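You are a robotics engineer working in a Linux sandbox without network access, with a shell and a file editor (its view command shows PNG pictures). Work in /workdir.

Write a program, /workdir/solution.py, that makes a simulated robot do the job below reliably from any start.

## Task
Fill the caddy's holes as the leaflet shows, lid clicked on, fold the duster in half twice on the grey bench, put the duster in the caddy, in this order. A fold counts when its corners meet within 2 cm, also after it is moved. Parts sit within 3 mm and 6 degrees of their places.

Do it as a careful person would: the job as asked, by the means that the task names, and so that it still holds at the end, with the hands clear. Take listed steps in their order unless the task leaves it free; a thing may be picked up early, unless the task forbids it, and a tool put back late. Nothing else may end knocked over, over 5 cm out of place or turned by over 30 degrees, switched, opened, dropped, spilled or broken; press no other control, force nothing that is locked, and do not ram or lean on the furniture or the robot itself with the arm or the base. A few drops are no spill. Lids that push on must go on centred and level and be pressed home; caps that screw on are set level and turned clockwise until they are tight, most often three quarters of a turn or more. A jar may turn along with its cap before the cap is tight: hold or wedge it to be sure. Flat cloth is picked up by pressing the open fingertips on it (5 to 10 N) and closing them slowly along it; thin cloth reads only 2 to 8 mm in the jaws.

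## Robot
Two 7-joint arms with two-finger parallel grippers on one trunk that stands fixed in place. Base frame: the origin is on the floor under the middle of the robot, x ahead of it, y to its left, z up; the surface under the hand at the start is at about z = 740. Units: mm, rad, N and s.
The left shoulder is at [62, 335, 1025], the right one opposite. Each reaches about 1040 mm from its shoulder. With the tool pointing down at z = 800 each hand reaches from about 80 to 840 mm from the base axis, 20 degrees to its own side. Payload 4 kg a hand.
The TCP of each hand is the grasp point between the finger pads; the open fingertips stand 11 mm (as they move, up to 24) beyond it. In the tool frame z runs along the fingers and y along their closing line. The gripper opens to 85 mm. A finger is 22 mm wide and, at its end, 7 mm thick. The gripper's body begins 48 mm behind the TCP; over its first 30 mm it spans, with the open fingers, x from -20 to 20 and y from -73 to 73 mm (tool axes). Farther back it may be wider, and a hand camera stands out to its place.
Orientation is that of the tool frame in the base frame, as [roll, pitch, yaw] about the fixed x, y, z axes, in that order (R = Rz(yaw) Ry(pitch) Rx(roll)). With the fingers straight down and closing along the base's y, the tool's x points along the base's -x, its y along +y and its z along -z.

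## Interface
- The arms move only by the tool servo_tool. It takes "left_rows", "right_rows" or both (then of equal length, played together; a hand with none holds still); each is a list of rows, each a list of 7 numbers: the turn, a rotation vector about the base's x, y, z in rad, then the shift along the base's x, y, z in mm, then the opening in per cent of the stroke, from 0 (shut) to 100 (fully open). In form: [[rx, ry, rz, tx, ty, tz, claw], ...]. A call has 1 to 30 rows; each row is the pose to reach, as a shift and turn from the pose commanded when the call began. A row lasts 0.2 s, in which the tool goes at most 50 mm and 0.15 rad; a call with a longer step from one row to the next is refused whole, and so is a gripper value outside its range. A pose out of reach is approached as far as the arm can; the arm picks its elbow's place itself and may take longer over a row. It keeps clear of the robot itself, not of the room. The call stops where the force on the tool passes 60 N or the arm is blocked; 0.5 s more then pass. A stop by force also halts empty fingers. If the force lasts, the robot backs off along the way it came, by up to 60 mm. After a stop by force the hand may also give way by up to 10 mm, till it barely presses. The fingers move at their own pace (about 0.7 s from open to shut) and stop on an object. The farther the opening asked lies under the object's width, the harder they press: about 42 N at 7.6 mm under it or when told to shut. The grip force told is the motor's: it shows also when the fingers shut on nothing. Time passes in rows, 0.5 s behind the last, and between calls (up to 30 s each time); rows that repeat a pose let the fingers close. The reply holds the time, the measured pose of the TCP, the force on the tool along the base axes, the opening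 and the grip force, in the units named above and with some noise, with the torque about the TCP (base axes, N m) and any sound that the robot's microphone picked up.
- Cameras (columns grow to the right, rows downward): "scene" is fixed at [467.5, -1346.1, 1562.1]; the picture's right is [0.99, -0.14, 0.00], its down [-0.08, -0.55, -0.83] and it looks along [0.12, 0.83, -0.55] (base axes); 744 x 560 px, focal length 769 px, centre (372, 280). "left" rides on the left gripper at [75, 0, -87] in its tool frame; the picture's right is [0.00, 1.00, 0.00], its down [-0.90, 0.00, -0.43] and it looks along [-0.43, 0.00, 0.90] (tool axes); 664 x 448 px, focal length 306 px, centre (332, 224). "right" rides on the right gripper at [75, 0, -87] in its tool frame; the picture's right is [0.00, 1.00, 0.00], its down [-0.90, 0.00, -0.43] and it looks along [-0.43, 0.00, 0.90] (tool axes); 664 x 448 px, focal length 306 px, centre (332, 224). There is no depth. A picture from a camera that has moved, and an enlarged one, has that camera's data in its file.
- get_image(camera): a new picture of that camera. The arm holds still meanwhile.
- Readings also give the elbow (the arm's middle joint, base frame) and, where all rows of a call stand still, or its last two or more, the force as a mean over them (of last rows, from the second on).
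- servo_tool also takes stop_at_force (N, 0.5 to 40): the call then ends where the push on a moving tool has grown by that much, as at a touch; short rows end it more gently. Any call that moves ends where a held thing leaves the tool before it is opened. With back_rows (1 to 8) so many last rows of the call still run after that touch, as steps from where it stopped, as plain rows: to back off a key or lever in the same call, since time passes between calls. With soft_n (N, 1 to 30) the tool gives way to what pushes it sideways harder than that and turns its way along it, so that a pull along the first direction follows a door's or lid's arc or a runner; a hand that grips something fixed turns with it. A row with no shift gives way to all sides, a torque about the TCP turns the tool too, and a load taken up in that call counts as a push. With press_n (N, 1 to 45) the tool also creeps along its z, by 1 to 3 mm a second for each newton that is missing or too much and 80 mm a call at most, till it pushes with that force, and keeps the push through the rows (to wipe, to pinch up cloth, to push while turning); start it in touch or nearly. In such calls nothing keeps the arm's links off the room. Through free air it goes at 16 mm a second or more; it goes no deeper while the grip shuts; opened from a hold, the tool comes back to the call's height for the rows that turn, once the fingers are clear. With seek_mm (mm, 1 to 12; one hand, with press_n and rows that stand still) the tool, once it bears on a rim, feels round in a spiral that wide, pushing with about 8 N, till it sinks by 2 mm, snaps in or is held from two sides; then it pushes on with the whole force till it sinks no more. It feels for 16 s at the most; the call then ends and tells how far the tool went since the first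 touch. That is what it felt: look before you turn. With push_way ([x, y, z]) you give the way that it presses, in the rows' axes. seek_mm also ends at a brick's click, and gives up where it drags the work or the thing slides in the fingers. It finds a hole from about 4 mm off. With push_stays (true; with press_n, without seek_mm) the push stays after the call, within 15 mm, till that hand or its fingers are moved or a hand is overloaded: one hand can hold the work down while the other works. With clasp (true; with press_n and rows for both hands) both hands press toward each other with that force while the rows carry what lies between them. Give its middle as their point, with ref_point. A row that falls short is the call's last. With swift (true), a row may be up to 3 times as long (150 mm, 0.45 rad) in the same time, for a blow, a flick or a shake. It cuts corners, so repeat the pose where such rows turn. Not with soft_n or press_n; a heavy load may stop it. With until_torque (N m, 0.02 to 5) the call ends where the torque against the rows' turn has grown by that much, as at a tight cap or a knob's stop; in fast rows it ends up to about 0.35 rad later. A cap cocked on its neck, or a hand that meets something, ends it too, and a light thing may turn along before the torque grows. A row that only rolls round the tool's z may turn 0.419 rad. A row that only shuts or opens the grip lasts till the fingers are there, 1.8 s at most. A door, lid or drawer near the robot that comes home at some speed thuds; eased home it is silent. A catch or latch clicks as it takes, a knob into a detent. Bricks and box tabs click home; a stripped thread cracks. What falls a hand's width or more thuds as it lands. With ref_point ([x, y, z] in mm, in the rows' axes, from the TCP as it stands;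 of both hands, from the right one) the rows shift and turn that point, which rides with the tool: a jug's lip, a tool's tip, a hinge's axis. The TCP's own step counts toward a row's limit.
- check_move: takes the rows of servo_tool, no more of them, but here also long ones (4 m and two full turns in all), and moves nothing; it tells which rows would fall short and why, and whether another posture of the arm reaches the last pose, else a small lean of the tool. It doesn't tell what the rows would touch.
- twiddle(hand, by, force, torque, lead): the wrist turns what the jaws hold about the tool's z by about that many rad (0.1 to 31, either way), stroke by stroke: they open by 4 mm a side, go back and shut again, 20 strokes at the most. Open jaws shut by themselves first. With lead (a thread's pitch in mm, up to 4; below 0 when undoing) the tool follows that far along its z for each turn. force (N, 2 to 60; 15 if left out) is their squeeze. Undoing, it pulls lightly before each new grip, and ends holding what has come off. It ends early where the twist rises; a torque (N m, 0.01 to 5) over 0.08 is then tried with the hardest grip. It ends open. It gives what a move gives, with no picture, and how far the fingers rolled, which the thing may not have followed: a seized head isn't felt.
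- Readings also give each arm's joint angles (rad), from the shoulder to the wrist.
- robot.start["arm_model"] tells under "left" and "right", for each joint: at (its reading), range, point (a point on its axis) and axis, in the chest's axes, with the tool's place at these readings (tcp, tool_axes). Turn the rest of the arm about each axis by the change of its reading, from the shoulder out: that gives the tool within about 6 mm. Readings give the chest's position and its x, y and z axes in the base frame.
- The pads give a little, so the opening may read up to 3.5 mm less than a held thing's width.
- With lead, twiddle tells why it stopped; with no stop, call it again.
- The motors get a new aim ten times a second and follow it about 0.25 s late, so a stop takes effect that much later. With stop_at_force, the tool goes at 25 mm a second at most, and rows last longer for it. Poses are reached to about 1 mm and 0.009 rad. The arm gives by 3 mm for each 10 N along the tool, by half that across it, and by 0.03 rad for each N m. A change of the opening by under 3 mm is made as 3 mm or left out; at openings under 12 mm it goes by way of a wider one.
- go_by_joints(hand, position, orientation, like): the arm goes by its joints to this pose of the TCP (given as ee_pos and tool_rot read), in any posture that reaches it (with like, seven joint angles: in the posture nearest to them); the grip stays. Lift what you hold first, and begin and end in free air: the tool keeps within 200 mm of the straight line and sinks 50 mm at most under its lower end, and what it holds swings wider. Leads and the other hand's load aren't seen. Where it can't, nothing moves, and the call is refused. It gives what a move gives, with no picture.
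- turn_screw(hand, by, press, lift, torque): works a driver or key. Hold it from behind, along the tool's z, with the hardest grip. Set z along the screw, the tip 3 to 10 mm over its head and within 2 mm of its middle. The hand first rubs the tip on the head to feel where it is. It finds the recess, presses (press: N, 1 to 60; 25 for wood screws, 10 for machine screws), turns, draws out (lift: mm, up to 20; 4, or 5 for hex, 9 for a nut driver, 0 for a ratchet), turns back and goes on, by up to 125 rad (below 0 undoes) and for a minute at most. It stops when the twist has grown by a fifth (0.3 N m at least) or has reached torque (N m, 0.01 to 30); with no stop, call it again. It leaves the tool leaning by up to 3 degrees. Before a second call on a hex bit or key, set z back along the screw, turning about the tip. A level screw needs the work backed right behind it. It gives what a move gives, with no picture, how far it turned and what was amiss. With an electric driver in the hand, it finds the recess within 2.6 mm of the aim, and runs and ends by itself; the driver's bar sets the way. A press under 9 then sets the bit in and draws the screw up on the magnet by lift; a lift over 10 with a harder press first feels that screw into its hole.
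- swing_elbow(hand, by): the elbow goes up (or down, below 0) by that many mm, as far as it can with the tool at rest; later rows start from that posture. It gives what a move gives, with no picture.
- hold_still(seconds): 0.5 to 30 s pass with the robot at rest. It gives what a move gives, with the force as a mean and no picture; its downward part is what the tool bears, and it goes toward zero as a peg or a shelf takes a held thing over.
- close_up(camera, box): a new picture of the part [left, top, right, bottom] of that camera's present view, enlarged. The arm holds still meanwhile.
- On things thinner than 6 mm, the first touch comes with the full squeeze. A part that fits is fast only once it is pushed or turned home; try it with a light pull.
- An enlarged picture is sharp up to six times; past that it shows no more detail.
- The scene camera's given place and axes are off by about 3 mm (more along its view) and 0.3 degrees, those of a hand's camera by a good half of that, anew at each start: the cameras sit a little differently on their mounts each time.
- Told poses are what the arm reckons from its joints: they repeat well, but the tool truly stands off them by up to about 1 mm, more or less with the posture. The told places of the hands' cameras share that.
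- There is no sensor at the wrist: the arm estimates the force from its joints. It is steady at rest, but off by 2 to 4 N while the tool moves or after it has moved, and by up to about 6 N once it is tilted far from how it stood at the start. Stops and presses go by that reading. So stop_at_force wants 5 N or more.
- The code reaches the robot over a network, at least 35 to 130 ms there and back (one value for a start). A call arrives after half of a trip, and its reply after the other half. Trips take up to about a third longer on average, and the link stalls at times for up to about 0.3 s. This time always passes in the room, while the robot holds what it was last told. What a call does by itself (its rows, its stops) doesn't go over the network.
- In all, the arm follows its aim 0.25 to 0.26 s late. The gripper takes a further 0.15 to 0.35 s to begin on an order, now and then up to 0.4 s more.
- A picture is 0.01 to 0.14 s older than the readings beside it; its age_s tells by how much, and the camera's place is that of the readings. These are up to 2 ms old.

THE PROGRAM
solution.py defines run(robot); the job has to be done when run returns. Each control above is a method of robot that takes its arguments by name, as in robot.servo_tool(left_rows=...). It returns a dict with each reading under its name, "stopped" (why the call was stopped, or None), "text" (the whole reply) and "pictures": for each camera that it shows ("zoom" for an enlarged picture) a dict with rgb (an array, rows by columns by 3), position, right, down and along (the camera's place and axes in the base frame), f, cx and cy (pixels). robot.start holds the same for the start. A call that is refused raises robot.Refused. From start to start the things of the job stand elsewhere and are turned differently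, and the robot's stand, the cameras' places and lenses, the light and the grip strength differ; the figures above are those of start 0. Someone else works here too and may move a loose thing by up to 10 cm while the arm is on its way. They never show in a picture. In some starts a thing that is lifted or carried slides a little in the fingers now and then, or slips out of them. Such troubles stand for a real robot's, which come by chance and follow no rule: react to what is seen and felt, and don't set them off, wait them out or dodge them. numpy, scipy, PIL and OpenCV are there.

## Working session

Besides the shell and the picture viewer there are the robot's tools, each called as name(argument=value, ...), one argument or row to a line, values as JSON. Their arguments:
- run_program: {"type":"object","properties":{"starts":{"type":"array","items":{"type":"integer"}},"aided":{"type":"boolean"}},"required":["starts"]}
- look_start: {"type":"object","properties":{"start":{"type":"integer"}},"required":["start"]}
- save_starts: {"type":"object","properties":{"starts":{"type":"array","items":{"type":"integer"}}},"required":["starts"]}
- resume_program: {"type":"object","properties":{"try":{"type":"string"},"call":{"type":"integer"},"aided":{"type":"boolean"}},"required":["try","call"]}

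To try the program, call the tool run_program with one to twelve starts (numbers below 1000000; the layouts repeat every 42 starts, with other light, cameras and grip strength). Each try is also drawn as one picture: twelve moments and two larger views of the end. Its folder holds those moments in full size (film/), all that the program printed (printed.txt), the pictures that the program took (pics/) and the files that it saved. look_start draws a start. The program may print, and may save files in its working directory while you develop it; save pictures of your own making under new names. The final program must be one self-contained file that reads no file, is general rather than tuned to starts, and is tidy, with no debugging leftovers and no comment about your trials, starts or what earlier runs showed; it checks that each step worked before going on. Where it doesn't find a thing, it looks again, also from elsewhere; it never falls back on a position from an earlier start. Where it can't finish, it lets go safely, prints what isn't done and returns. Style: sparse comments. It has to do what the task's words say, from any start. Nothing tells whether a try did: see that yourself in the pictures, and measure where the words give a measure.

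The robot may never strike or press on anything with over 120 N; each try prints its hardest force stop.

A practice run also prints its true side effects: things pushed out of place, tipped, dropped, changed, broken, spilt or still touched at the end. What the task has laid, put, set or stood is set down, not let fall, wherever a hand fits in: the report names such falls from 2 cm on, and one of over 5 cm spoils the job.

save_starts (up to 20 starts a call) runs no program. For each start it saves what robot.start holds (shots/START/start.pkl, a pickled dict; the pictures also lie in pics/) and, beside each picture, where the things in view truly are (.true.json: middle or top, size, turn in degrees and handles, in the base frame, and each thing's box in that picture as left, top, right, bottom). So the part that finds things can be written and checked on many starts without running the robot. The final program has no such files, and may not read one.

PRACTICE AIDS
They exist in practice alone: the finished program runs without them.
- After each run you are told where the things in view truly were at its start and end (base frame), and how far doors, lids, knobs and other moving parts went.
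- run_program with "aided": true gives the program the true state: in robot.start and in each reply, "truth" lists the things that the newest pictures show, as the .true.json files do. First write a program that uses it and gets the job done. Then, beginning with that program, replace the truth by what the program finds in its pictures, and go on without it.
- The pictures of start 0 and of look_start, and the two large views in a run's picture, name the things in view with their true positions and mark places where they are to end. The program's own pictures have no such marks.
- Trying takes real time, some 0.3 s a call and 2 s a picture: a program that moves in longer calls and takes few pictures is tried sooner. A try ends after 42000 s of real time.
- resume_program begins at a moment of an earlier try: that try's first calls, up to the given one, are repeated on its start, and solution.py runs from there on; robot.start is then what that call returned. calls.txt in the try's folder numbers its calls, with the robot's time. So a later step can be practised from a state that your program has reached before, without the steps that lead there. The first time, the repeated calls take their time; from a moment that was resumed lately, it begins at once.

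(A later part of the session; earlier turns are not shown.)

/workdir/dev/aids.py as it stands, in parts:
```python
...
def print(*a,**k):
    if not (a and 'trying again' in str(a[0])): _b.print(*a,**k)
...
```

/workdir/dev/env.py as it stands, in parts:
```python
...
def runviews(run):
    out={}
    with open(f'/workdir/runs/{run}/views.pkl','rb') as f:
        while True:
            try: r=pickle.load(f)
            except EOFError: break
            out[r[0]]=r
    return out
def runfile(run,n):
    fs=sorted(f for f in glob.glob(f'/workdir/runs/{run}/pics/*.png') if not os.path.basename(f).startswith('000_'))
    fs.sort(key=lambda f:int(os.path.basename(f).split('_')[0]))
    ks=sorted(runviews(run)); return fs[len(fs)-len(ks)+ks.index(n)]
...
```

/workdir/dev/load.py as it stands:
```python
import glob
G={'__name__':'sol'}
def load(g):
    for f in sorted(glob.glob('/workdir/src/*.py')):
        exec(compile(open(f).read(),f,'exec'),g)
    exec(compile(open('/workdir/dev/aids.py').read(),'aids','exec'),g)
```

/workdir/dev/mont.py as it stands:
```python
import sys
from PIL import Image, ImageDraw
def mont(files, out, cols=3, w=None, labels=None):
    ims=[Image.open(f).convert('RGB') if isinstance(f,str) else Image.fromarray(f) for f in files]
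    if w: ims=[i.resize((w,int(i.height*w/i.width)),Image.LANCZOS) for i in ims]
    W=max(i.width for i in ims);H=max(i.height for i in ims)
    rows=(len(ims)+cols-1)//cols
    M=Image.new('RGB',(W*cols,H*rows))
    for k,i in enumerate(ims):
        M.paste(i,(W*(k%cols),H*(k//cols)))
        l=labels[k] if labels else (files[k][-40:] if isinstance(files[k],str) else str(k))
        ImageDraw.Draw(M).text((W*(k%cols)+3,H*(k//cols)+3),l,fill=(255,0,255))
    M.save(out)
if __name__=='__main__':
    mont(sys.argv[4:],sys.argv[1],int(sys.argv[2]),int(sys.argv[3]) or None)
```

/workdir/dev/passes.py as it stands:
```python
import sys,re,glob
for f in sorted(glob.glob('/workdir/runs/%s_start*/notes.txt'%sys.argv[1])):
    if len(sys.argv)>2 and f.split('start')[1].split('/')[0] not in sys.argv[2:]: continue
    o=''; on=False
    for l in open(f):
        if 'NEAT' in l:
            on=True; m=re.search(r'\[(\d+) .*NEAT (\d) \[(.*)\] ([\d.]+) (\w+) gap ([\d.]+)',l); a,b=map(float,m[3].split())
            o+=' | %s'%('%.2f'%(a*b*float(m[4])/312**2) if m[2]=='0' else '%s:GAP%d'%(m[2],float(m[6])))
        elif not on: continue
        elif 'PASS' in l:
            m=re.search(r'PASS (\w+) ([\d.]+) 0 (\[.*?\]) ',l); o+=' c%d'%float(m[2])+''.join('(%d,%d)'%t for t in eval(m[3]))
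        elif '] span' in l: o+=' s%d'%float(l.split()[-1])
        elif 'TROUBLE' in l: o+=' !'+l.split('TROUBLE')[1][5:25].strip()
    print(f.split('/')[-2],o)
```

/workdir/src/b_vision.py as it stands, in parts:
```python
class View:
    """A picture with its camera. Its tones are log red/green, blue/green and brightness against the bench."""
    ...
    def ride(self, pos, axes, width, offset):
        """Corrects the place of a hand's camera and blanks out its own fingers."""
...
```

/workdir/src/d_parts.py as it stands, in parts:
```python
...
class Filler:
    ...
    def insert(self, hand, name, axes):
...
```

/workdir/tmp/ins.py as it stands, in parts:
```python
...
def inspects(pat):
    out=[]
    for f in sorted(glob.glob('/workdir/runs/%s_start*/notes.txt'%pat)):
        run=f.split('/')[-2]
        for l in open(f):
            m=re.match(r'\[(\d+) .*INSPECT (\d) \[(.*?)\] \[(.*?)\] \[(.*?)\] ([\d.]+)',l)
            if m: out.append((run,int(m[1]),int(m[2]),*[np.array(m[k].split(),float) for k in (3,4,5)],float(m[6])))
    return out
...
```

run_program(
  starts=[43,45,60,25,26,31,32,33,34,35,37,38],
  aided=true,
)

```text
start 43: the program ran to its end; ended at 616 s after 316 calls; force stops 0; side effects: none; picture: runs/084_start43/film.png
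truly, at the start (base frame, mm): wooden caddy middle [483.0, -292.0, 757.0], turned -150.0 degrees; blue polish can middle [358.0, 429.0, 761.0], turned 18.0 degrees; white lime stick middle [307.0, -53.0, 768.0], turned 26.0 degrees; red rouge bar middle [380.0, 207.0, 771.0], turned 18.0 degrees; dabbing brush middle [380.0, 87.0, 781.0], turned -98.0 degrees; can lid middle [354.0, 290.0, 745.0], turned 33.0 degrees; duster middle [529.0, 172.0, 762.0], its own corners [[542.0, 270.0, 741.0], [531.0, 190.0, 740.0], [505.0, 30.0, 741.0], [576.0, 129.0, 741.0]], 21% lying open; grey bench top [575.0, -130.0, 740.0], turned -90.0 degrees; caddy top [504.0, -328.0, 746.0], turned -150.0 degrees; leaflet middle [790.0, -214.0, 873.0], turned -90.0 degrees
truly, at the end (base frame, mm): wooden caddy middle [483.0, -293.0, 757.0], turned -150.0 degrees; blue polish can middle [491.0, -159.0, 767.0], turned -38.0 degrees; white lime stick middle [434.0, -192.0, 774.0], turned 11.0 degrees; red rouge bar middle [390.0, -218.0, 777.0], turned 30.0 degrees; dabbing brush middle [349.0, -241.0, 787.0], turned -111.0 degrees; can lid middle [491.0, -159.0, 786.0], turned 15.0 degrees; duster middle [509.0, -322.0, 748.0], its own corners [[527.0, -227.0, 750.0], [534.0, -226.0, 748.0], [536.0, -226.0, 748.0], [536.0, -224.0, 747.0]], 27% lying open; grey bench top [575.0, -130.0, 740.0], turned -90.0 degrees; caddy top [504.0, -330.0, 746.0], turned -150.0 degrees; leaflet middle [790.0, -214.0, 873.0], turned -90.0 degrees
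5 | 0:0.17 0:0.52 0:0.59 0:0.71 1:6 2:6 3:9

start 45: the program ran to its end; ended at 950 s after 479 calls; force stops 0; side effects: none; picture: runs/084_start45/film.png
truly, at the start (base frame, mm): wooden caddy middle [450.0, -322.0, 757.0], turned -63.0 degrees; blue polish can middle [492.0, 36.0, 761.0], turned -165.0 degrees; white lime stick middle [416.0, 9.0, 768.0], turned -13.0 degrees; red rouge bar middle [379.0, 295.0, 771.0], turned -24.0 degrees; dabbing brush middle [316.0, 66.0, 781.0], turned -57.0 degrees; can lid middle [271.0, 341.0, 745.0], turned -16.0 degrees; duster middle [559.0, 255.0, 759.0], its own corners [[562.0, 352.0, 741.0], [559.0, 275.0, 740.0], [546.0, 114.0, 741.0], [571.0, 152.0, 770.0]], 18% lying open; grey bench top [575.0, -80.0, 740.0], turned -90.0 degrees; caddy top [488.0, -303.0, 746.0], turned -63.0 degrees; leaflet middle [801.0, 1.0, 873.0], turned -90.0 degrees
truly, at the end (base frame, mm): wooden caddy middle [450.0, -322.0, 757.0], turned -63.0 degrees; blue polish can middle [316.0, -307.0, 767.0], turned 132.0 degrees; white lime stick middle [346.0, -365.0, 774.0], turned -122.0 degrees; red rouge bar middle [369.0, -411.0, 777.0], turned -153.0 degrees; dabbing brush middle [390.0, -453.0, 787.0], turned 180.0 degrees; can lid middle [316.0, -307.0, 786.0], turned 85.0 degrees; duster middle [477.0, -294.0, 749.0], its own corners [[383.0, -264.0, 756.0], [379.0, -277.0, 747.0], [383.0, -273.0, 748.0], [379.0, -269.0, 747.0]], 27% lying open; grey bench top [575.0, -80.0, 740.0], turned -90.0 degrees; caddy top [488.0, -303.0, 746.0], turned -63.0 degrees
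5 | 0:0.16 0:0.31 0:0.48 0:0.32 0:0.22 0:0.34 0:0.58 0:0.68 0:0.66 0:0.70 0:0.72 1:11 2:10 3:16

start 60: the program ran to its end; ended at 550 s after 289 calls; force stops 0; side effects: none; picture: runs/084_start60/film.png
truly, at the start (base frame, mm): wooden caddy middle [540.0, -494.0, 757.0], turned 109.0 degrees; blue polish can middle [394.0, -135.0, 761.0], turned -161.0 degrees; white lime stick middle [549.0, -147.0, 768.0], turned -119.0 degrees; red rouge bar middle [270.0, 267.0, 771.0], turned -6.0 degrees; dabbing brush middle [490.0, -75.0, 781.0], turned -70.0 degrees; can lid middle [410.0, 236.0, 745.0], turned 80.0 degrees; duster middle [508.0, 274.0, 761.0], its own corners [[519.0, 379.0, 741.0], [500.0, 291.0, 741.0], [454.0, 133.0, 741.0], [568.0, 261.0, 741.0]], 21% lying open; grey bench top [575.0, -80.0, 740.0], turned -90.0 degrees; caddy top [500.0, -508.0, 746.0], turned 109.0 degrees; leaflet middle [786.0, -67.0, 873.0], turned -84.0 degrees
truly, at the end (base frame, mm): wooden caddy middle [540.0, -494.0, 757.0], turned 109.0 degrees; blue polish can middle [670.0, -527.0, 767.0], turned 144.0 degrees; white lime stick middle [649.0, -465.0, 774.0], turned 156.0 degrees; red rouge bar middle [632.0, -416.0, 777.0], turned -161.0 degrees; dabbing brush middle [616.0, -372.0, 787.0], turned -172.0 degrees; can lid middle [670.0, -527.0, 786.0], turned -6.0 degrees; duster middle [504.0, -504.0, 748.0], its own corners [[545.0, -410.0, 748.0], [548.0, -413.0, 747.0], [549.0, -413.0, 750.0], [542.0, -410.0, 749.0]], 27% lying open; grey bench top [575.0, -80.0, 740.0], turned -90.0 degrees; caddy top [500.0, -508.0, 746.0], turned 109.0 degrees; leaflet middle [786.0, -67.0, 873.0], turned -84.0 degrees
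5 | 0:0.18 0:0.48 0:0.79 1:4 2:7 3:7

start 25: the program ran to its end; ended at 949 s after 454 calls; force stops 0; side effects: none; picture: runs/084_start25/film.png
truly, at the start (base frame, mm): wooden caddy middle [655.0, -485.0, 757.0], turned 136.0 degrees; blue polish can middle [566.0, -110.0, 761.0], turned 46.0 degrees; white lime stick middle [713.0, -191.0, 768.0], turned 63.0 degrees; red rouge bar middle [514.0, 14.0, 771.0], turned 76.0 degrees; dabbing brush middle [473.0, -47.0, 781.0], turned -176.0 degrees; can lid middle [588.0, 99.0, 745.0], turned -58.0 degrees; duster middle [746.0, 137.0, 759.0], its own corners [[777.0, 211.0, 741.0], [755.0, 137.0, 741.0], [721.0, -10.0, 741.0], [651.0, 141.0, 743.0]], 26% lying open; grey bench top [775.0, -180.0, 740.0], turned -90.0 degrees; caddy top [626.0, -515.0, 746.0], turned 136.0 degrees
truly, at the end (base frame, mm): wooden caddy middle [655.0, -485.0, 757.0], turned 136.0 degrees; blue polish can middle [787.0, -456.0, 767.0], turned 16.0 degrees; white lime stick middle [740.0, -410.0, 774.0], turned 18.0 degrees; red rouge bar middle [704.0, -375.0, 777.0], turned -44.0 degrees; dabbing brush middle [670.0, -342.0, 787.0], turned 112.0 degrees; can lid middle [787.0, -456.0, 786.0], turned -133.0 degrees; duster middle [646.0, -516.0, 748.0], its own corners [[744.0, -516.0, 750.0], [744.0, -511.0, 747.0], [744.0, -513.0, 747.0], [737.0, -510.0, 752.0]], 27% lying open; grey bench top [775.0, -180.0, 740.0], turned -90.0 degrees; caddy top [626.0, -515.0, 746.0], turned 136.0 degrees
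5 | 0:0.23 0:0.59 0:0.59 0:0.61 0:0.67 0:0.64 0:0.57 0:0.48 0:0.39 0:0.42 0:0.79 1:7 2:9 3:9

start 26: the program ran to its end; ended at 585 s after 302 calls; force stops 0; side effects: none; picture: runs/084_start26/film.png
truly, at the start (base frame, mm): wooden caddy middle [656.0, -497.0, 757.0], turned -2.0 degrees; blue polish can middle [482.0, 422.0, 761.0], turned -179.0 degrees; white lime stick middle [414.0, 66.0, 768.0], turned 133.0 degrees; red rouge bar middle [525.0, 193.0, 771.0], turned -103.0 degrees; dabbing brush middle [629.0, -212.0, 781.0], turned -138.0 degrees; can lid middle [573.0, -86.0, 745.0], turned 132.0 degrees; duster middle [642.0, 245.0, 762.0], its own corners [[668.0, 331.0, 741.0], [650.0, 245.0, 741.0], [655.0, 102.0, 741.0], [587.0, 260.0, 768.0]], 24% lying open; grey bench top [725.0, -130.0, 740.0], turned -90.0 degrees; caddy top [658.0, -455.0, 746.0], turned -2.0 degrees; leaflet middle [858.0, -71.0, 873.0], turned -72.0 degrees
truly, at the end (base frame, mm): wooden caddy middle [656.0, -497.0, 757.0], turned -2.0 degrees; blue polish can middle [579.0, -608.0, 767.0], turned 44.0 degrees; white lime stick middle [645.0, -611.0, 774.0], turned 85.0 degrees; red rouge bar middle [695.0, -612.0, 777.0], turned -92.0 degrees; dabbing brush middle [742.0, -613.0, 787.0], turned 174.0 degrees; can lid middle [579.0, -608.0, 786.0], turned 98.0 degrees; duster middle [670.0, -469.0, 748.0], its own corners [[737.0, -542.0, 747.0], [736.0, -544.0, 747.0], [732.0, -542.0, 748.0], [740.0, -535.0, 749.0]], 26% lying open; grey bench top [725.0, -130.0, 740.0], turned -90.0 degrees; caddy top [658.0, -455.0, 746.0], turned -2.0 degrees
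5 | 0:0.22 0:0.38 0:0.67 1:6 2:11 3:10

start 31: the program ran to its end; ended at 706 s after 375 calls; force stops 0; side effects: none; picture: runs/084_start31/film.png
truly, at the start (base frame, mm): wooden caddy middle [543.0, -253.0, 757.0], turned 149.0 degrees; blue polish can middle [403.0, 465.0, 761.0], turned 119.0 degrees; white lime stick middle [424.0, -7.0, 768.0], turned -137.0 degrees; red rouge bar middle [343.0, 193.0, 771.0], turned 42.0 degrees; dabbing brush middle [384.0, 259.0, 781.0], turned 177.0 degrees; can lid middle [344.0, 324.0, 745.0], turned -123.0 degrees; duster middle [596.0, 313.0, 756.0], its own corners [[651.0, 397.0, 741.0], [606.0, 327.0, 741.0], [526.0, 171.0, 741.0], [570.0, 310.0, 788.0]], 26% lying open; grey bench top [625.0, -30.0, 740.0], turned -90.0 degrees; caddy top [522.0, -289.0, 746.0], turned 149.0 degrees
truly, at the end (base frame, mm): wooden caddy middle [543.0, -253.0, 757.0], turned 149.0 degrees; blue polish can middle [664.0, -194.0, 767.0], turned 58.0 degrees; white lime stick middle [608.0, -160.0, 774.0], turned 147.0 degrees; red rouge bar middle [564.0, -133.0, 777.0], turned -31.0 degrees; dabbing brush middle [524.0, -109.0, 787.0], turned 163.0 degrees; can lid middle [664.0, -194.0, 786.0], turned 116.0 degrees; duster middle [578.0, 91.0, 755.0], its own corners [[549.0, 162.0, 740.0], [527.0, 248.0, 741.0], [646.0, 138.0, 755.0], [574.0, -68.0, 742.0]], 29% lying open; grey bench top [625.0, -30.0, 740.0], turned -90.0 degrees; caddy top [522.0, -289.0, 746.0], turned 149.0 degrees; leaflet middle [835.0, -44.0, 873.0], turned -91.0 degrees
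5 | 0:0.22 0:0.32 0:0.30 0:0.27 0:0.25 0:0.31 0:0.24 0:0.22 0:0.26 0:0.25 0:0.26

start 32: the program ran to its end; ended at 661 s after 338 calls; force stops 0; side effects: none; picture: runs/084_start32/film.png
truly, at the start (base frame, mm): wooden caddy middle [521.0, -392.0, 757.0], turned 5.0 degrees; blue polish can middle [595.0, -2.0, 761.0], turned 131.0 degrees; white lime stick middle [425.0, 355.0, 768.0], turned 145.0 degrees; red rouge bar middle [426.0, 190.0, 771.0], turned 83.0 degrees; dabbing brush middle [549.0, -153.0, 781.0], turned 98.0 degrees; can lid middle [429.0, 60.0, 745.0], turned -52.0 degrees; duster middle [551.0, 322.0, 762.0], its own corners [[562.0, 423.0, 741.0], [566.0, 324.0, 741.0], [524.0, 172.0, 741.0], [608.0, 315.0, 741.0]], 21% lying open; grey bench top [625.0, -30.0, 740.0], turned -90.0 degrees; caddy top [517.0, -351.0, 746.0], turned 5.0 degrees; leaflet middle [846.0, -138.0, 873.0], turned -84.0 degrees
truly, at the end (base frame, mm): wooden caddy middle [524.0, -391.0, 757.0], turned 4.0 degrees; blue polish can middle [460.0, -509.0, 767.0], turned 82.0 degrees; white lime stick middle [525.0, -504.0, 774.0], turned 105.0 degrees; red rouge bar middle [576.0, -501.0, 777.0], turned 4.0 degrees; dabbing brush middle [622.0, -497.0, 788.0], turned 87.0 degrees; can lid middle [460.0, -509.0, 786.0], turned -95.0 degrees; duster middle [523.0, -358.0, 748.0], its own corners [[609.0, -408.0, 748.0], [605.0, -419.0, 747.0], [602.0, -415.0, 750.0], [609.0, -412.0, 749.0]], 27% lying open; grey bench top [625.0, -30.0, 740.0], turned -90.0 degrees; caddy top [521.0, -349.0, 746.0], turned 4.0 degrees; leaflet middle [846.0, -138.0, 873.0], turned -84.0 degrees
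5 | 0:0.19 0:0.40 0:0.58 0:0.70 0:0.68 1:6 2:7 3:11

start 33: the program ran to its end; ended at 1847 s after 905 calls; force stops 0; side effects: none; picture: runs/084_start33/film.png
truly, at the start (base frame, mm): wooden caddy middle [681.0, -348.0, 757.0], turned 53.0 degrees; blue polish can middle [727.0, 16.0, 761.0], turned -17.0 degrees; white lime stick middle [579.0, 333.0, 768.0], turned 76.0 degrees; red rouge bar middle [582.0, 438.0, 771.0], turned -30.0 degrees; dabbing brush middle [749.0, -136.0, 781.0], turned -166.0 degrees; can lid middle [528.0, 145.0, 745.0], turned -60.0 degrees; duster middle [735.0, 197.0, 760.0], its own corners [[776.0, 290.0, 741.0], [751.0, 196.0, 741.0], [661.0, 64.0, 741.0], [723.0, 159.0, 767.0]], 23% lying open; grey bench top [825.0, -30.0, 740.0], turned -90.0 degrees; caddy top [647.0, -323.0, 746.0], turned 53.0 degrees
truly, at the end (base frame, mm): wooden caddy middle [681.0, -348.0, 757.0], turned 52.0 degrees; blue polish can middle [727.0, -475.0, 767.0], turned -71.0 degrees; white lime stick middle [767.0, -422.0, 774.0], turned 154.0 degrees; red rouge bar middle [798.0, -382.0, 777.0], turned 53.0 degrees; dabbing brush middle [823.0, -343.0, 788.0], turned -172.0 degrees; can lid middle [727.0, -475.0, 786.0], turned -97.0 degrees; duster middle [671.0, -316.0, 748.0], its own corners [[766.0, -302.0, 747.0], [766.0, -309.0, 750.0], [770.0, -310.0, 751.0], [757.0, -308.0, 753.0]], 27% lying open; grey bench top [825.0, -30.0, 740.0], turned -90.0 degrees; caddy top [648.0, -322.0, 746.0], turned 52.0 degrees; leaflet middle [1014.0, 34.0, 873.0], turned -87.0 degrees
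the brush could not be put in its place
the brush could not be put in its place
4 | 0:0.19 0:0.37 0:0.49 0:0.49 0:0.61 0:0.66 0:0.66 1:12 2:14 3:13

start 34: the program ran to its end; ended at 594 s after 313 calls; force stops 0; side effects: none; picture: runs/084_start34/film.png
truly, at the start (base frame, mm): wooden caddy middle [551.0, -511.0, 757.0], turned -141.0 degrees; blue polish can middle [458.0, 25.0, 761.0], turned 166.0 degrees; white lime stick middle [528.0, -170.0, 768.0], turned -1.0 degrees; red rouge bar middle [423.0, 269.0, 771.0], turned -25.0 degrees; dabbing brush middle [503.0, 187.0, 781.0], turned 9.0 degrees; can lid middle [606.0, -126.0, 745.0], turned -18.0 degrees; duster middle [653.0, 225.0, 759.0], its own corners [[682.0, 316.0, 741.0], [656.0, 240.0, 741.0], [590.0, 85.0, 741.0], [691.0, 213.0, 749.0]], 22% lying open; grey bench top [675.0, -130.0, 740.0], turned -90.0 degrees; caddy top [577.0, -544.0, 746.0], turned -141.0 degrees; leaflet middle [806.0, -61.0, 873.0], turned -78.0 degrees
truly, at the end (base frame, mm): wooden caddy middle [551.0, -511.0, 757.0], turned -141.0 degrees; blue polish can middle [537.0, -377.0, 767.0], turned 115.0 degrees; white lime stick middle [486.0, -419.0, 774.0], turned 23.0 degrees; red rouge bar middle [447.0, -451.0, 777.0], turned -50.0 degrees; dabbing brush middle [410.0, -482.0, 787.0], turned 3.0 degrees; can lid middle [537.0, -377.0, 786.0], turned 6.0 degrees; duster middle [580.0, -534.0, 749.0], its own corners [[584.0, -437.0, 747.0], [589.0, -439.0, 748.0], [589.0, -433.0, 749.0], [593.0, -441.0, 755.0]], 27% lying open; grey bench top [675.0, -130.0, 740.0], turned -90.0 degrees; caddy top [577.0, -544.0, 746.0], turned -141.0 degrees; leaflet middle [806.0,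 -61.0, 873.0], turned -78.0 degrees
5 | 0:0.20 0:0.31 0:0.54 0:0.80 1:18 2:10 3:12

start 35: the program ran to its end; ended at 867 s after 438 calls; force stops 0; side effects: none; picture: runs/084_start35/film.png
truly, at the start (base frame, mm): wooden caddy middle [668.0, -505.0, 757.0], turned -169.0 degrees; blue polish can middle [633.0, -83.0, 761.0], turned 65.0 degrees; white lime stick middle [692.0, -202.0, 768.0], turned -14.0 degrees; red rouge bar middle [559.0, 122.0, 771.0], turned 13.0 degrees; dabbing brush middle [600.0, 239.0, 781.0], turned -31.0 degrees; can lid middle [503.0, 365.0, 745.0], turned -8.0 degrees; duster middle [718.0, 202.0, 757.0], its own corners [[746.0, 292.0, 741.0], [723.0, 217.0, 741.0], [678.0, 51.0, 741.0], [743.0, 188.0, 756.0]], 21% lying open; grey bench top [775.0, -130.0, 740.0], turned -90.0 degrees; caddy top [676.0, -547.0, 746.0], turned -169.0 degrees; leaflet middle [867.0, -53.0, 873.0], turned -99.0 degrees
truly, at the end (base frame, mm): wooden caddy middle [668.0, -505.0, 757.0], turned -169.0 degrees; blue polish can middle [720.0, -380.0, 767.0], turned 23.0 degrees; white lime stick middle [655.0, -393.0, 774.0], turned -19.0 degrees; red rouge bar middle [605.0, -402.0, 777.0], turned 10.0 degrees; dabbing brush middle [559.0, -411.0, 787.0], turned -34.0 degrees; can lid middle [720.0, -380.0, 786.0], turned -152.0 degrees; duster middle [698.0, -558.0, 748.0], its own corners [[776.0, -613.0, 751.0], [776.0, -619.0, 750.0], [778.0, -620.0, 749.0], [777.0, -623.0, 747.0]], 26% lying open; grey bench top [775.0, -130.0, 740.0], turned -90.0 degrees; caddy top [676.0, -547.0, 746.0], turned -169.0 degrees
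5 | 0:0.18 0:0.41 0:0.55 0:0.65 0:0.70 0:0.87 1:17 2:4 3:10

start 37: the program ran to its end; ended at 626 s after 330 calls; force stops 0; side effects: none; picture: runs/084_start37/film.png
truly, at the start (base frame, mm): wooden caddy middle [591.0, -404.0, 757.0], turned -18.0 degrees; blue polish can middle [413.0, 112.0, 761.0], turned 11.0 degrees; white lime stick middle [571.0, -47.0, 768.0], turned -39.0 degrees; red rouge bar middle [487.0, 253.0, 771.0], turned 36.0 degrees; dabbing brush middle [502.0, -180.0, 781.0], turned -178.0 degrees; can lid middle [437.0, 441.0, 745.0], turned -19.0 degrees; duster middle [621.0, 235.0, 759.0], its own corners [[634.0, 328.0, 741.0], [630.0, 232.0, 741.0], [565.0, 98.0, 741.0], [686.0, 217.0, 741.0]], 23% lying open; grey bench top [675.0, -80.0, 740.0], turned -90.0 degrees; caddy top [603.0, -364.0, 746.0], turned -18.0 degrees
truly, at the end (base frame, mm): wooden caddy middle [591.0, -404.0, 757.0], turned -18.0 degrees; blue polish can middle [487.0, -490.0, 767.0], turned -97.0 degrees; white lime stick middle [549.0, -509.0, 774.0], turned -87.0 degrees; red rouge bar middle [598.0, -525.0, 777.0], turned -18.0 degrees; dabbing brush middle [642.0, -538.0, 787.0], turned 147.0 degrees; can lid middle [487.0, -490.0, 786.0], turned -142.0 degrees; duster middle [588.0, -373.0, 749.0], its own corners [[498.0, -420.0, 747.0], [503.0, -423.0, 748.0], [500.0, -422.0, 748.0], [505.0, -411.0, 753.0]], 26% lying open; grey bench top [675.0, -80.0, 740.0], turned -90.0 degrees; caddy top [603.0, -364.0, 746.0], turned -18.0 degrees
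5 | 0:0.19 0:0.28 0:0.63 0:0.88 1:5 2:10 3:13

start 38: the program ran to its end; ended at 1039 s after 508 calls; force stops 0; side effects: none; picture: runs/084_start38/film.png
truly, at the start (base frame, mm): wooden caddy middle [623.0, -317.0, 757.0], turned -175.0 degrees; blue polish can middle [474.0, 314.0, 761.0], turned -111.0 degrees; white lime stick middle [577.0, -39.0, 768.0], turned -106.0 degrees; red rouge bar middle [388.0, -57.0, 771.0], turned 117.0 degrees; dabbing brush middle [573.0, -94.0, 781.0], turned -82.0 degrees; can lid middle [460.0, 516.0, 745.0], turned -3.0 degrees; duster middle [603.0, 314.0, 758.0], its own corners [[644.0, 403.0, 741.0], [610.0, 312.0, 741.0], [537.0, 177.0, 741.0], [613.0, 265.0, 755.0]], 22% lying open; grey bench top [675.0, -30.0, 740.0], turned -90.0 degrees; caddy top [626.0, -359.0, 746.0], turned -175.0 degrees
truly, at the end (base frame, mm): wooden caddy middle [620.0, -325.0, 757.0], turned -176.0 degrees; blue polish can middle [685.0, -207.0, 767.0], turned -111.0 degrees; white lime stick middle [621.0, -212.0, 774.0], turned -162.0 degrees; red rouge bar middle [569.0, -216.0, 777.0], turned 94.0 degrees; dabbing brush middle [522.0, -220.0, 787.0], turned -107.0 degrees; can lid middle [685.0, -207.0, 786.0], turned -10.0 degrees; duster middle [640.0, -360.0, 748.0], its own corners [[697.0, -278.0, 748.0], [698.0, -277.0, 747.0], [694.0, -283.0, 750.0], [690.0, -276.0, 749.0]], 27% lying open; grey bench top [675.0, -30.0, 740.0], turned -90.0 degrees; caddy top [624.0, -367.0, 746.0], turned -176.0 degrees; leaflet middle [901.0, -82.0, 873.0], turned -89.0 degrees
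5 | 0:0.20 0:0.26 0:0.40 0:0.58 0:0.62 0:0.55 0:0.67 0:0.72 0:0.70 0:0.77 0:0.78 0:0.78 0:0.86 1:1 2:8 3:8
```

```bash
cd /workdir && cp -r src tmp/src_084 && cat dev/env.py && cat > tmp/save_ins.py <<'EOF'
import sys; sys.path.insert(0,'/workdir/tmp')
from ins import *
import pickle, shutil, os
pat=sys.argv[1]
os.makedirs('/workdir/keep',exist_ok=True)
for d in sorted(glob.glob('/workdir/runs/%s_start*'%pat)):
    print(d, len(os.listdir(d+'/pics')), sum(os.path.getsize(d+'/pics/'+f) for f in os.listdir(d+'/pics'))//1000000)
EOF
python3 tmp/save_ins.py 084; df -h /workdir; python3 dev/passes.py 084; python3 tmp/t2.py 084
```

```text
import sys,pickle,json,glob,os; sys.path.insert(0,'/workdir/dev')
import load; load.load(globals())
from mont import mont
from PIL import Image
def mkview(d):
    v=View.__new__(View); v.__dict__.update(d); return v
def fileview(png):
    d=json.load(open(png[:-4]+'.json')); d['rgb']=np.array(Image.open(png).convert('RGB')); return View(d)
def true_of(s):
    T={}
    for k in (s%42,s%42+42,s%42+84):
        for f in glob.glob(f'/workdir/shots/{k}/pics/*.true.json'):
            for t in json.load(open(f))['things']: T[t['name']]=t
    return T
def mkview(d,cast=None):
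    return View(dict(rgb=d['rgb'],position=d['origin'],right=d['frame'][:,0],down=d['frame'][:,1],along=d['frame'][:,2],f=d['f'],cx=d['centre'][0]+.5,cy=d['centre'][1]+.5),cast)
def draw(im,v,shape,origins,axes,col=(0,255,0),k=1):
    p,t,seen=shape.outline(v,origins,axes)
    for q in v.project(p[0][seen[0]]):
        if abs(q).max()<5000: cv2.circle(im,tuple(np.round(((q+.5)*k-.5)*16).astype(int).tolist()),16,col,-1,cv2.LINE_AA,4)
    return im
def runviews(run):
    out={}
    with open(f'/workdir/runs/{run}/views.pkl','rb') as f:
        while True:
            try: r=pickle.load(f)
            except EOFError: break
            out[r[0]]=r
    return out
def runfile(run,n):
    fs=sorted(f for f in glob.glob(f'/workdir/runs/{run}/pics/*.png') if not os.path.basename(f).startswith('000_'))
    fs.sort(key=lambda f:int(os.path.basename(f).split('_')[0]))
    ks=sorted(runviews(run)); return fs[len(fs)-len(ks)+ks.index(n)]
def runview(run,n):
    r=runviews(run)[n]; f=runfile(run,n)
    d=json.load(open(f[:-4]+'.json')); d['rgb']=np.array(Image.open(f).convert('RGB')); v=View(d,r[3])
    if r[2]: v.ride(*r[2])
    v.state=r[4]; v.cam=r[1]; v.hand=r[2]
    return v
def sheet(ims,cols,w=500,out='/workdir/tmp/a.png'):
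    h=int(w*ims[0].shape[0]/ims[0].shape[1]); ims=[cv2.resize(np.ascontiguousarray(i),(w,h),interpolation=cv2.INTER_AREA) for i in ims]
    ims+= [0*ims[0]]*(-len(ims)%cols)
    Image.fromarray(np.vstack([np.hstack(ims[i:i+cols]) for i in range(0,len(ims),cols)])).save(out)
def layout(s):
    b,c,l,d,parts,box=pickle.load(open('/workdir/tmp/layouts.pkl','rb'))[s%42]
    p=Workplace(None); p.bench,p.caddy,p.leaflet=b,c,l; p.duster=d; p.start_parts=parts; p.box=box
    p.parts={n:(at(out_of(c,HOLES[n]),CADDY_FLOOR),np.eye(3)) for n in HOLES}
    return p
def plan_im(p,polys=(),label=''):
    im=np.full((200,300,3),255,np.uint8); f=lambda q:np.c_[160-np.array(q)[:,1]/6.2,195-np.array(q)[:,0]/6.2].astype(np.int32)
    R=lambda fr,a,b,c=None:out_of(fr,[(a,b),(-a,b),(-a,-b if c is None else c),(a,-b if c is None else c)])
    cv2.polylines(im,[f(R(p.bench,360,620))],True,(0,0,0)); cv2.fillPoly(im,[f(R(p.caddy,113,155))],(200,150,90)); cv2.fillPoly(im,[f(R(p.caddy,113,-71,-155))],(130,60,30)); cv2.fillPoly(im,[f(R(p.leaflet,210,100))],(150,150,255))
    cv2.fillPoly(im,[f(p.box)],(240,220,0))
    for q in f(list(p.start_parts.values())): cv2.circle(im,tuple(q.tolist()),3,(0,0,200),-1)
    for h in HANDS: cv2.circle(im,tuple(f([SHOULDER[h]])[0].tolist()),int(712/6.2),(0,180,0))
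    for q in polys: cv2.polylines(im,[f(q)],True,(255,0,0))
    cv2.putText(im,label,(2,12),0,0.45,(255,0,255)); return im
def looks(run,cams=('left',),r=260,mark=True):
    ims=[]
    for n,rec in sorted(runviews(run).items()):
        if rec[1] not in cams: continue
        v=runview(run,n); t=[t for t in v.state.get('truth') or [] if t['name']=='duster']
        if rec[1]=='scene':
            h=v.rgb.shape[0]; im=cv2.resize(v.rgb[:,(v.rgb.shape[1]-h)//2:][:,:h],(520,520))
        else:
            y=v.yellow()
            if y.sum()<800 or v.origin[2]<1000 or v.f>345: continue
            c=v.on_level(np.argwhere(y).mean(0)[::-1],742) if not t else t[0]['centre']
            s=np.linspace(r,-r,520); P=at(c,742)+np.dstack([*np.meshgrid(s,s,indexing='ij'),np.zeros((520,520))])
            im=cv2.remap(v.rgb,v.project(P).astype(np.float32),None,cv2.INTER_CUBIC)
            if t and mark:
                for i,k in enumerate(t[0]['own_corners']):
                    q=v.on_level(v.project(np.array(k)),742); cv2.circle(im,(int(260-(q[1]-c[1])*260/r),int(260-(q[0]-c[0])*260/r)),4,[(255,0,0),(0,160,0),(0,0,255),(255,255,255)][i],-1)
        cv2.putText(im,'%s %d'%(run,n),(4,22),0,0.7,(255,0,255),2); ims.append(im)
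    return ims
/workdir/runs/084_start25 268 44
/workdir/runs/084_start26 190 38
/workdir/runs/084_start31 186 36
/workdir/runs/084_start32 210 37
/workdir/runs/084_start33 692 136
/workdir/runs/084_start34 206 37
/workdir/runs/084_start35 254 47
/workdir/runs/084_start37 206 45
/workdir/runs/084_start38 270 56
/workdir/runs/084_start43 202 41
/workdir/runs/084_start45 270 53
/workdir/runs/084_start60 190 41
Filesystem      Size  Used Avail Use% Mounted on
/dev/vda        252G  3.0G   79G   4% /
084_start25  | 0.23 c12(3,46)(2,46) s149 | 0.59 c6(0,48)(1,45) s152 | 0.59 c4(3,48)(2,39) s207 | 0.61 c5(3,45)(0,47) s222 | 0.67 c7(2,18)(1,34) s161 | 0.64 c8(0,45)(1,17) s167 | 0.57 c6(3,47)(2,54) !jaws jammed on the d | 0.48 c9(0,42)(2,68) !jaws jammed on the d | 0.39 c9(1,53)(3,47) s226 | 0.42 c7(3,48)(2,45) s204 | 0.79 | 1:GAP7 | 2:GAP9 | 3:GAP9
084_start26  | 0.22 c11(2,47)(0,37) s291 | 0.38 c3(3,22)(2,50) s229 | 0.67 | 1:GAP6 | 2:GAP11 | 3:GAP10
084_start31  | 0.22 c9(0,20)(2,41) s212 | 0.32 c8(1,45)(2,45) s193 | 0.30 c10(0,56)(2,49) s292 | 0.27 c12(1,42)(3,45) s160 | 0.25 c3(3,45) | 0.31 c9(0,29)(3,46) s281 | 0.24 c10(3,72)(1,46) s193 | 0.22 c10(1,47)(3,28) s231 | 0.26 c12(2,51)(1,46) s150 | 0.25 c8(1,47)(3,21) s262 | 0.26
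084_start32  | 0.19 c9(0,19)(2,32) s248 | 0.40 c4(1,45)(2,35) s266 | 0.58 c4(0,46)(3,44) s234 | 0.70 c5(1,44)(2,48) s221 | 0.68 | 1:GAP6 | 2:GAP7 | 3:GAP11
084_start33  | 0.20 c10(0,17)(2,41) s229 | 0.37 c7(1,46)(2,43) s209 | 0.49 c6(1,45)(0,46) s170 | 0.49 c6(2,14)(0,46) s185 | 0.61 c3(2,47)(1,47) s226 | 0.67 c5(3,37)(0,47) s205 | 0.66 | 1:GAP12 | 2:GAP14 | 3:GAP13
084_start34  | 0.20 c10(0,19)(2,33) s246 | 0.31 c6(1,46)(2,46) s240 | 0.54 c3(0,48)(3,46) s235 | 0.79 | 1:GAP18 | 2:GAP10 | 3:GAP12
084_start35  | 0.18 c10(0,20)(2,30) s238 | 0.40 c5(1,45)(2,50) s226 | 0.55 c2(0,46)(3,45) s251 | 0.65 c4(1,22)(2,46) s275 | 0.70 c1(0,46)(3,44) s264 | 0.87 | 1:GAP17 | 2:GAP4 | 3:GAP10
084_start37  | 0.19 c9(0,29)(2,45) s196 | 0.28 c7(1,45)(2,47) s269 | 0.63 c2(0,45)(3,44) s256 | 0.87 | 1:GAP5 | 2:GAP10 | 3:GAP13
084_start38  | 0.20 c10(0,17)(2,36) s235 | 0.25 c12(3,47)(2,64) s165 | 0.40 c5(1,47)(0,47) s196 | 0.58 c5(2,49)(3,47) s195 | 0.62 c8(0,46)(3,36) s206 | 0.55 c5(1,47)(2,43) s196 | 0.67 c4(0,48)(3,44) s244 | 0.72 c4(1,48)(2,29) s199 | 0.70 c3(0,48)(3,39) s248 | 0.77 c3(1,49)(2,38) s215 | 0.78 c4(0,49)(3,45) s250 | 0.78 c4(1,47)(2,44) s253 | 0.86 | 1:GAP1 | 2:GAP8 | 3:GAP8
084_start43  | 0.17 c13(2,32)(0,47) s239 | 0.52 c8(1,46)(2,48) s242 | 0.58 c5(0,18)(3,45) s183 | 0.71 | 1:GAP6 | 2:GAP6 | 3:GAP9
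084_start45  | 0.16 c11(0,16)(3,13) s208 | 0.31 c9(1,35)(2,44) s222 | 0.48 c3(0,50)(2,29) s255 | 0.32 c10(1,29)(3,20) s129 | 0.22 c11(3,47)(0,15) s221 | 0.34 c7(2,50)(3,46) s179 | 0.58 c5(2,42)(1,49) s234 | 0.68 c3(3,40)(0,47) s217 | 0.66 c6(2,45)(1,47) s207 | 0.70 c2(3,42)(0,48) s228 | 0.72 | 1:GAP11 | 2:GAP10 | 3:GAP16
084_start60  | 0.18 c10(0,24)(2,31) s259 | 0.48 c3(1,40)(2,49) s258 | 0.79 | 1:GAP4 | 2:GAP7 | 3:GAP7
084_start25 
 F1(over,far) [[-4,-3],[7,0]] F2(over,out) [[-1,5],[7,0],[0,3]] hang(x,out,z) [[1,-2,5],[1,6,7],[2,-1,8]] tray face+1 side+1 [[0,2],[0,-3],[7,3]]
084_start26 
 F1(over,far) [[-6,0],[1,0]] F2(over,out) [[0,0],[2,-1],[-7,6]] hang(x,out,z) [[0,0,3],[1,1,6],[1,-11,7]] tray face+1 side-1 [[1,-2],[4,-9],[4,2]]
084_start31 
084_start32 
 F1(over,far) [[-6,0],[-5,1]] F2(over,out) [[5,-5],[5,-2],[-1,-2]] hang(x,out,z) [[1,7,-1],[2,5,3],[2,-1,2]] tray face+1 side-1 [[4,-11],[2,-8],[5,-1]]
084_start33 
 F1(over,far) [[10,-3],[-5,4]] F2(over,out) [[7,-4],[14,-3],[5,-8]] hang(x,out,z) [[0,9,4],[0,14,10],[1,10,5]] tray face+1 side+1 [[1,-7],[-3,-8],[10,-5]]
084_start34 
 F1(over,far) [[1,8],[-3,-7]] F2(over,out) [[-4,-3],[-2,3],[-8,1]] hang(x,out,z) [[1,-3,-2],[1,-4,6],[2,-9,4]] tray face+1 side-1 [[-5,2],[-5,-4],[-9,3]]
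084_start35 
 F1(over,far) [[0,4],[-2,-4]] F2(over,out) [[-2,3],[0,-1],[-1,-1]] hang(x,out,z) [[1,-2,3],[1,2,5],[2,0,5]] tray face+1 side+1 [[1,3],[3,3],[6,8]]
084_start37 
 F1(over,far) [[-2,1],[-4,0]] F2(over,out) [[1,-4],[2,-1],[-6,1]] hang(x,out,z) [[1,3,-1],[1,1,4],[2,-7,3]] tray face+1 side-1 [[3,-5],[1,-3],[10,5]]
084_start38 
 F1(over,far) [[-1,0],[0,-1]] F2(over,out) [[0,0],[6,-4],[-2,-2]] hang(x,out,z) [[0,1,2],[1,5,3],[1,-3,4]] tray face+1 side-1 [[1,0],[4,-7],[7,1]]
084_start43 
 F1(over,far) [[0,-5],[-1,2]] F2(over,out) [[4,0],[5,3],[-1,4]] hang(x,out,z) [[0,2,6],[1,-1,9],[1,-6,8]] tray face+1 side+1 [[2,-1],[2,1],[5,8]]
084_start45 
 F1(over,far) [[-10,0],[-10,0]] F2(over,out) [[0,-7],[8,-5],[1,2]] hang(x,out,z) [[0,3,-2],[1,9,6],[1,-1,8]] tray face+1 side-1 [[5,-3],[2,-8],[2,6]]
084_start60 
 F1(over,far) [[-4,2],[1,2]] F2(over,out) [[3,1],[6,-4],[1,1]] hang(x,out,z) [[1,3,5],[2,7,7],[2,-1,10]] tray face+1 side-1 [[-1,-4],[0,-7],[0,1]]
```

```bash
cd /workdir && cat >> dev/env.py <<'EOF'
_runview0=runview
_KEEP={}
def runview(run,n):
    f='/workdir/keep/%s.pkl'%run
    if run not in _KEEP: _KEEP.clear(); _KEEP[run]=pickle.load(open(f,'rb')) if os.path.exists(f) else {}
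    if n not in _KEEP[run]: return _runview0(run,n)
    png,d,r=_KEEP[run][n]; import io
    d=dict(d); d['rgb']=np.array(Image.open(io.BytesIO(png)).convert('RGB')); v=View(d,r[3])
    if r[2]: v.ride(*r[2])
    v.state=r[4]; v.cam=r[1]; v.hand=r[2]
    return v
def keep(run,ns):
    rv=runviews(run); out={}
    for n in ns:
        if n in rv: f=runfile(run,n); out[n]=(open(f,'rb').read(),json.load(open(f[:-4]+'.json')),rv[n])
    pickle.dump(out,open('/workdir/keep/%s.pkl'%run,'wb'))
EOF
cat > tmp/save_ins.py <<'EOF'
import sys; sys.path.insert(0,'/workdir/tmp')
from ins import *
import collections
pat=sys.argv[1]
by=collections.defaultdict(set)
for e in inspects(pat): by[e[0]]|=set(range(e[1]-12,e[1]+1))
for run,ns in by.items(): keep(run,ns)
EOF
python3 tmp/save_ins.py 084; du -sh keep; grep -v ">>" runs/084_start33/notes.txt | grep -n -i "brush" | head -60
```

```text
116M	keep
7:[10 t13] spot brush False [ 751.3 -136.7    0. ] 0.36
66:[147 t266] plan brush [inf 3.5] right True
67:[149 t269] sight brush [ 748.6 -134.7    0. ] 0.36 [-2.7   1.99  0.  ]
68:[153 t276] grip brush 20.70 35.40 [ 0.53 -0.53  0.22]
69:[156 t280] slide brush -3.00 0.00 0.30 TRUE(tool) [ 0.3  0.  -0.2] tilt 0 pitch 0.6
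70:[157 t280] block brush [ 0.23  0.42 -0.04 -0.98] 0.58 [0.69]
71:[161 t287] entry brush [ 0.62 -0.93 -0.02] [-1.9  2.1  5.4]
72:[163 t306] home brush [-0.48  0.17 -0.62] [ 2.1 -0.2  5.6]
73:[165 t312] seated? brush (788.0, 7)
74:[166 t312] sight brush [ 818.9 -340.8    0.9] 0.27 [-7.05  2.71  0.  ]
75:[168 t316] seated? brush (788.0, 7)
76:[169 t316] sight brush [ 820.1 -339.9    0.9] 0.18 [-5.83  3.64  0.  ]
78:[173 t320] seated? brush (788.0, 7)
79:[174 t320] sight brush [ 819.9 -339.8    0.9] 0.17 [-5.89  5.6   0.  ]
81:[178 t324] seated? brush (788.0, 7)
82:[179 t324] sight brush [ 820.3 -340.5    0.9] 0.16 [-6.07  5.93  0.  ]
84:[181 t326] TROUBLE the brush does not sit in its place
86:[187 t334] spot brush False [ 805.1 -349.1    0. ] 0.28
87:[187 t334] spot brush True [ 815.2 -344.6    5.3] 0.36
88:[187 t334] plan brush [inf inf inf inf inf inf inf inf inf inf inf inf inf inf inf inf inf inf inf inf inf inf inf inf] left False
89:[187 t334] TROUBLE no hand can take the brush to its place
90:[191 t340] spot brush False [ 745.6 -404.4    0. ] 0.22
91:[191 t340] spot brush True [ 759.4 -448.9    1. ] 0.48
92:[191 t340] plan brush [inf inf inf inf inf inf inf inf inf inf inf inf inf inf inf inf inf inf inf inf inf inf inf inf] left False
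93:[191 t340] TROUBLE no hand can take the brush to its place
94:[195 t346] spot brush False [ 747.9 -406.4    0. ] 0.19
95:[195 t346] spot brush True [ 761.5 -447.4    4.2] 0.41
96:[199 t353] spot brush False [657.5 111.9   0. ] 0.08
97:[199 t353] spot brush True [721.5 167.9   2.1] 0.15
98:[204 t368] spot brush False [658.7 146.2   0. ] 0.09
99:[204 t368] spot brush True [700.3 151.    1.9] 0.41
100:[204 t368] plan brush [ 7.9 13.2  7.2  inf  inf  inf  inf  inf  7.9 13.2  7.4  inf  inf  inf  inf  inf  7.9 13.2  7.1  inf  inf  inf  inf  inf] left False
101:[206 t372] sight brush [713.7 151.3   1.8] 0.14 [13.38  0.29 -0.07]
102:[206 t372] TROUBLE the brush is not where it was
103:[208 t374] sight brush [712.5 152.    1.9] 0.09 [12.26  0.99  0.01]
105:[214 t384] spot brush False [ 743.  -433.4    0. ] 0.12
106:[214 t384] spot brush True [ 776.7 -448.1    1.1] 0.25
107:[219 t397] spot brush False [656.7 111.7   0. ] 0.09
108:[219 t397] spot brush True [675.7 101.9   4.4] 0.33
109:[224 t410] spot brush False [727.7 297.2   0. ] 0.10
110:[224 t410] spot brush True [761.1 279.2   2.8] 0.40
111:[224 t410] plan brush [ inf 13.   8.1  inf  inf  inf  inf  inf  inf 13.   8.4  inf  inf  inf  inf  inf  inf 13.   8.   inf  inf  inf  inf  inf] left False
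112:[227 t422] sight brush [757.2 282.7   3.2] 0.10 [-3.95  3.49  0.36]
113:[227 t422] TROUBLE the brush is not where it was
114:[229 t424] sight brush [775.9 285.3   2.3] 0.08 [14.82  6.1  -0.52]
116:[235 t435] spot brush False [ 804.5 -330.2    0. ] 0.31
117:[235 t435] spot brush True [ 780.2 -474.9    0.8] 0.40
118:[235 t435] plan brush [inf inf inf inf inf inf inf inf inf inf inf inf inf inf inf inf inf inf inf inf inf inf inf inf] left False
119:[235 t435] TROUBLE no hand can take the brush to its place
120:[239 t441] spot brush False [ 713.5 -434.7    0. ] 0.13
121:[239 t441] spot brush True [ 794.4 -412.7    4. ] 0.39
122:[239 t441] plan brush [inf inf inf inf inf inf inf inf inf inf inf inf inf inf inf inf inf inf inf inf inf inf inf inf] left False
123:[239 t441] TROUBLE no hand can take the brush to its place
124:[243 t447] spot brush False [ 713.1 -431.6    0. ] 0.16
125:[243 t447] spot brush True [ 793.7 -412.5    4. ] 0.44
126:[248 t459] spot brush False [ 733.8 -279.4    0. ] 0.27
127:[248 t459] spot brush True [ 756.1 -270.2    2.5] 0.40
128:[248 t459] plan brush [inf inf inf inf inf 9.  2.8 inf inf inf inf inf inf 9.  2.9 inf inf inf inf inf inf 9.  3.  inf] right False
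129:[250 t465] sight brush [ 769.9 -256.     2.4] 0.07 [13.73 14.19 -0.1 ]
130:[250 t465] TROUBLE the brush is not where it was
```

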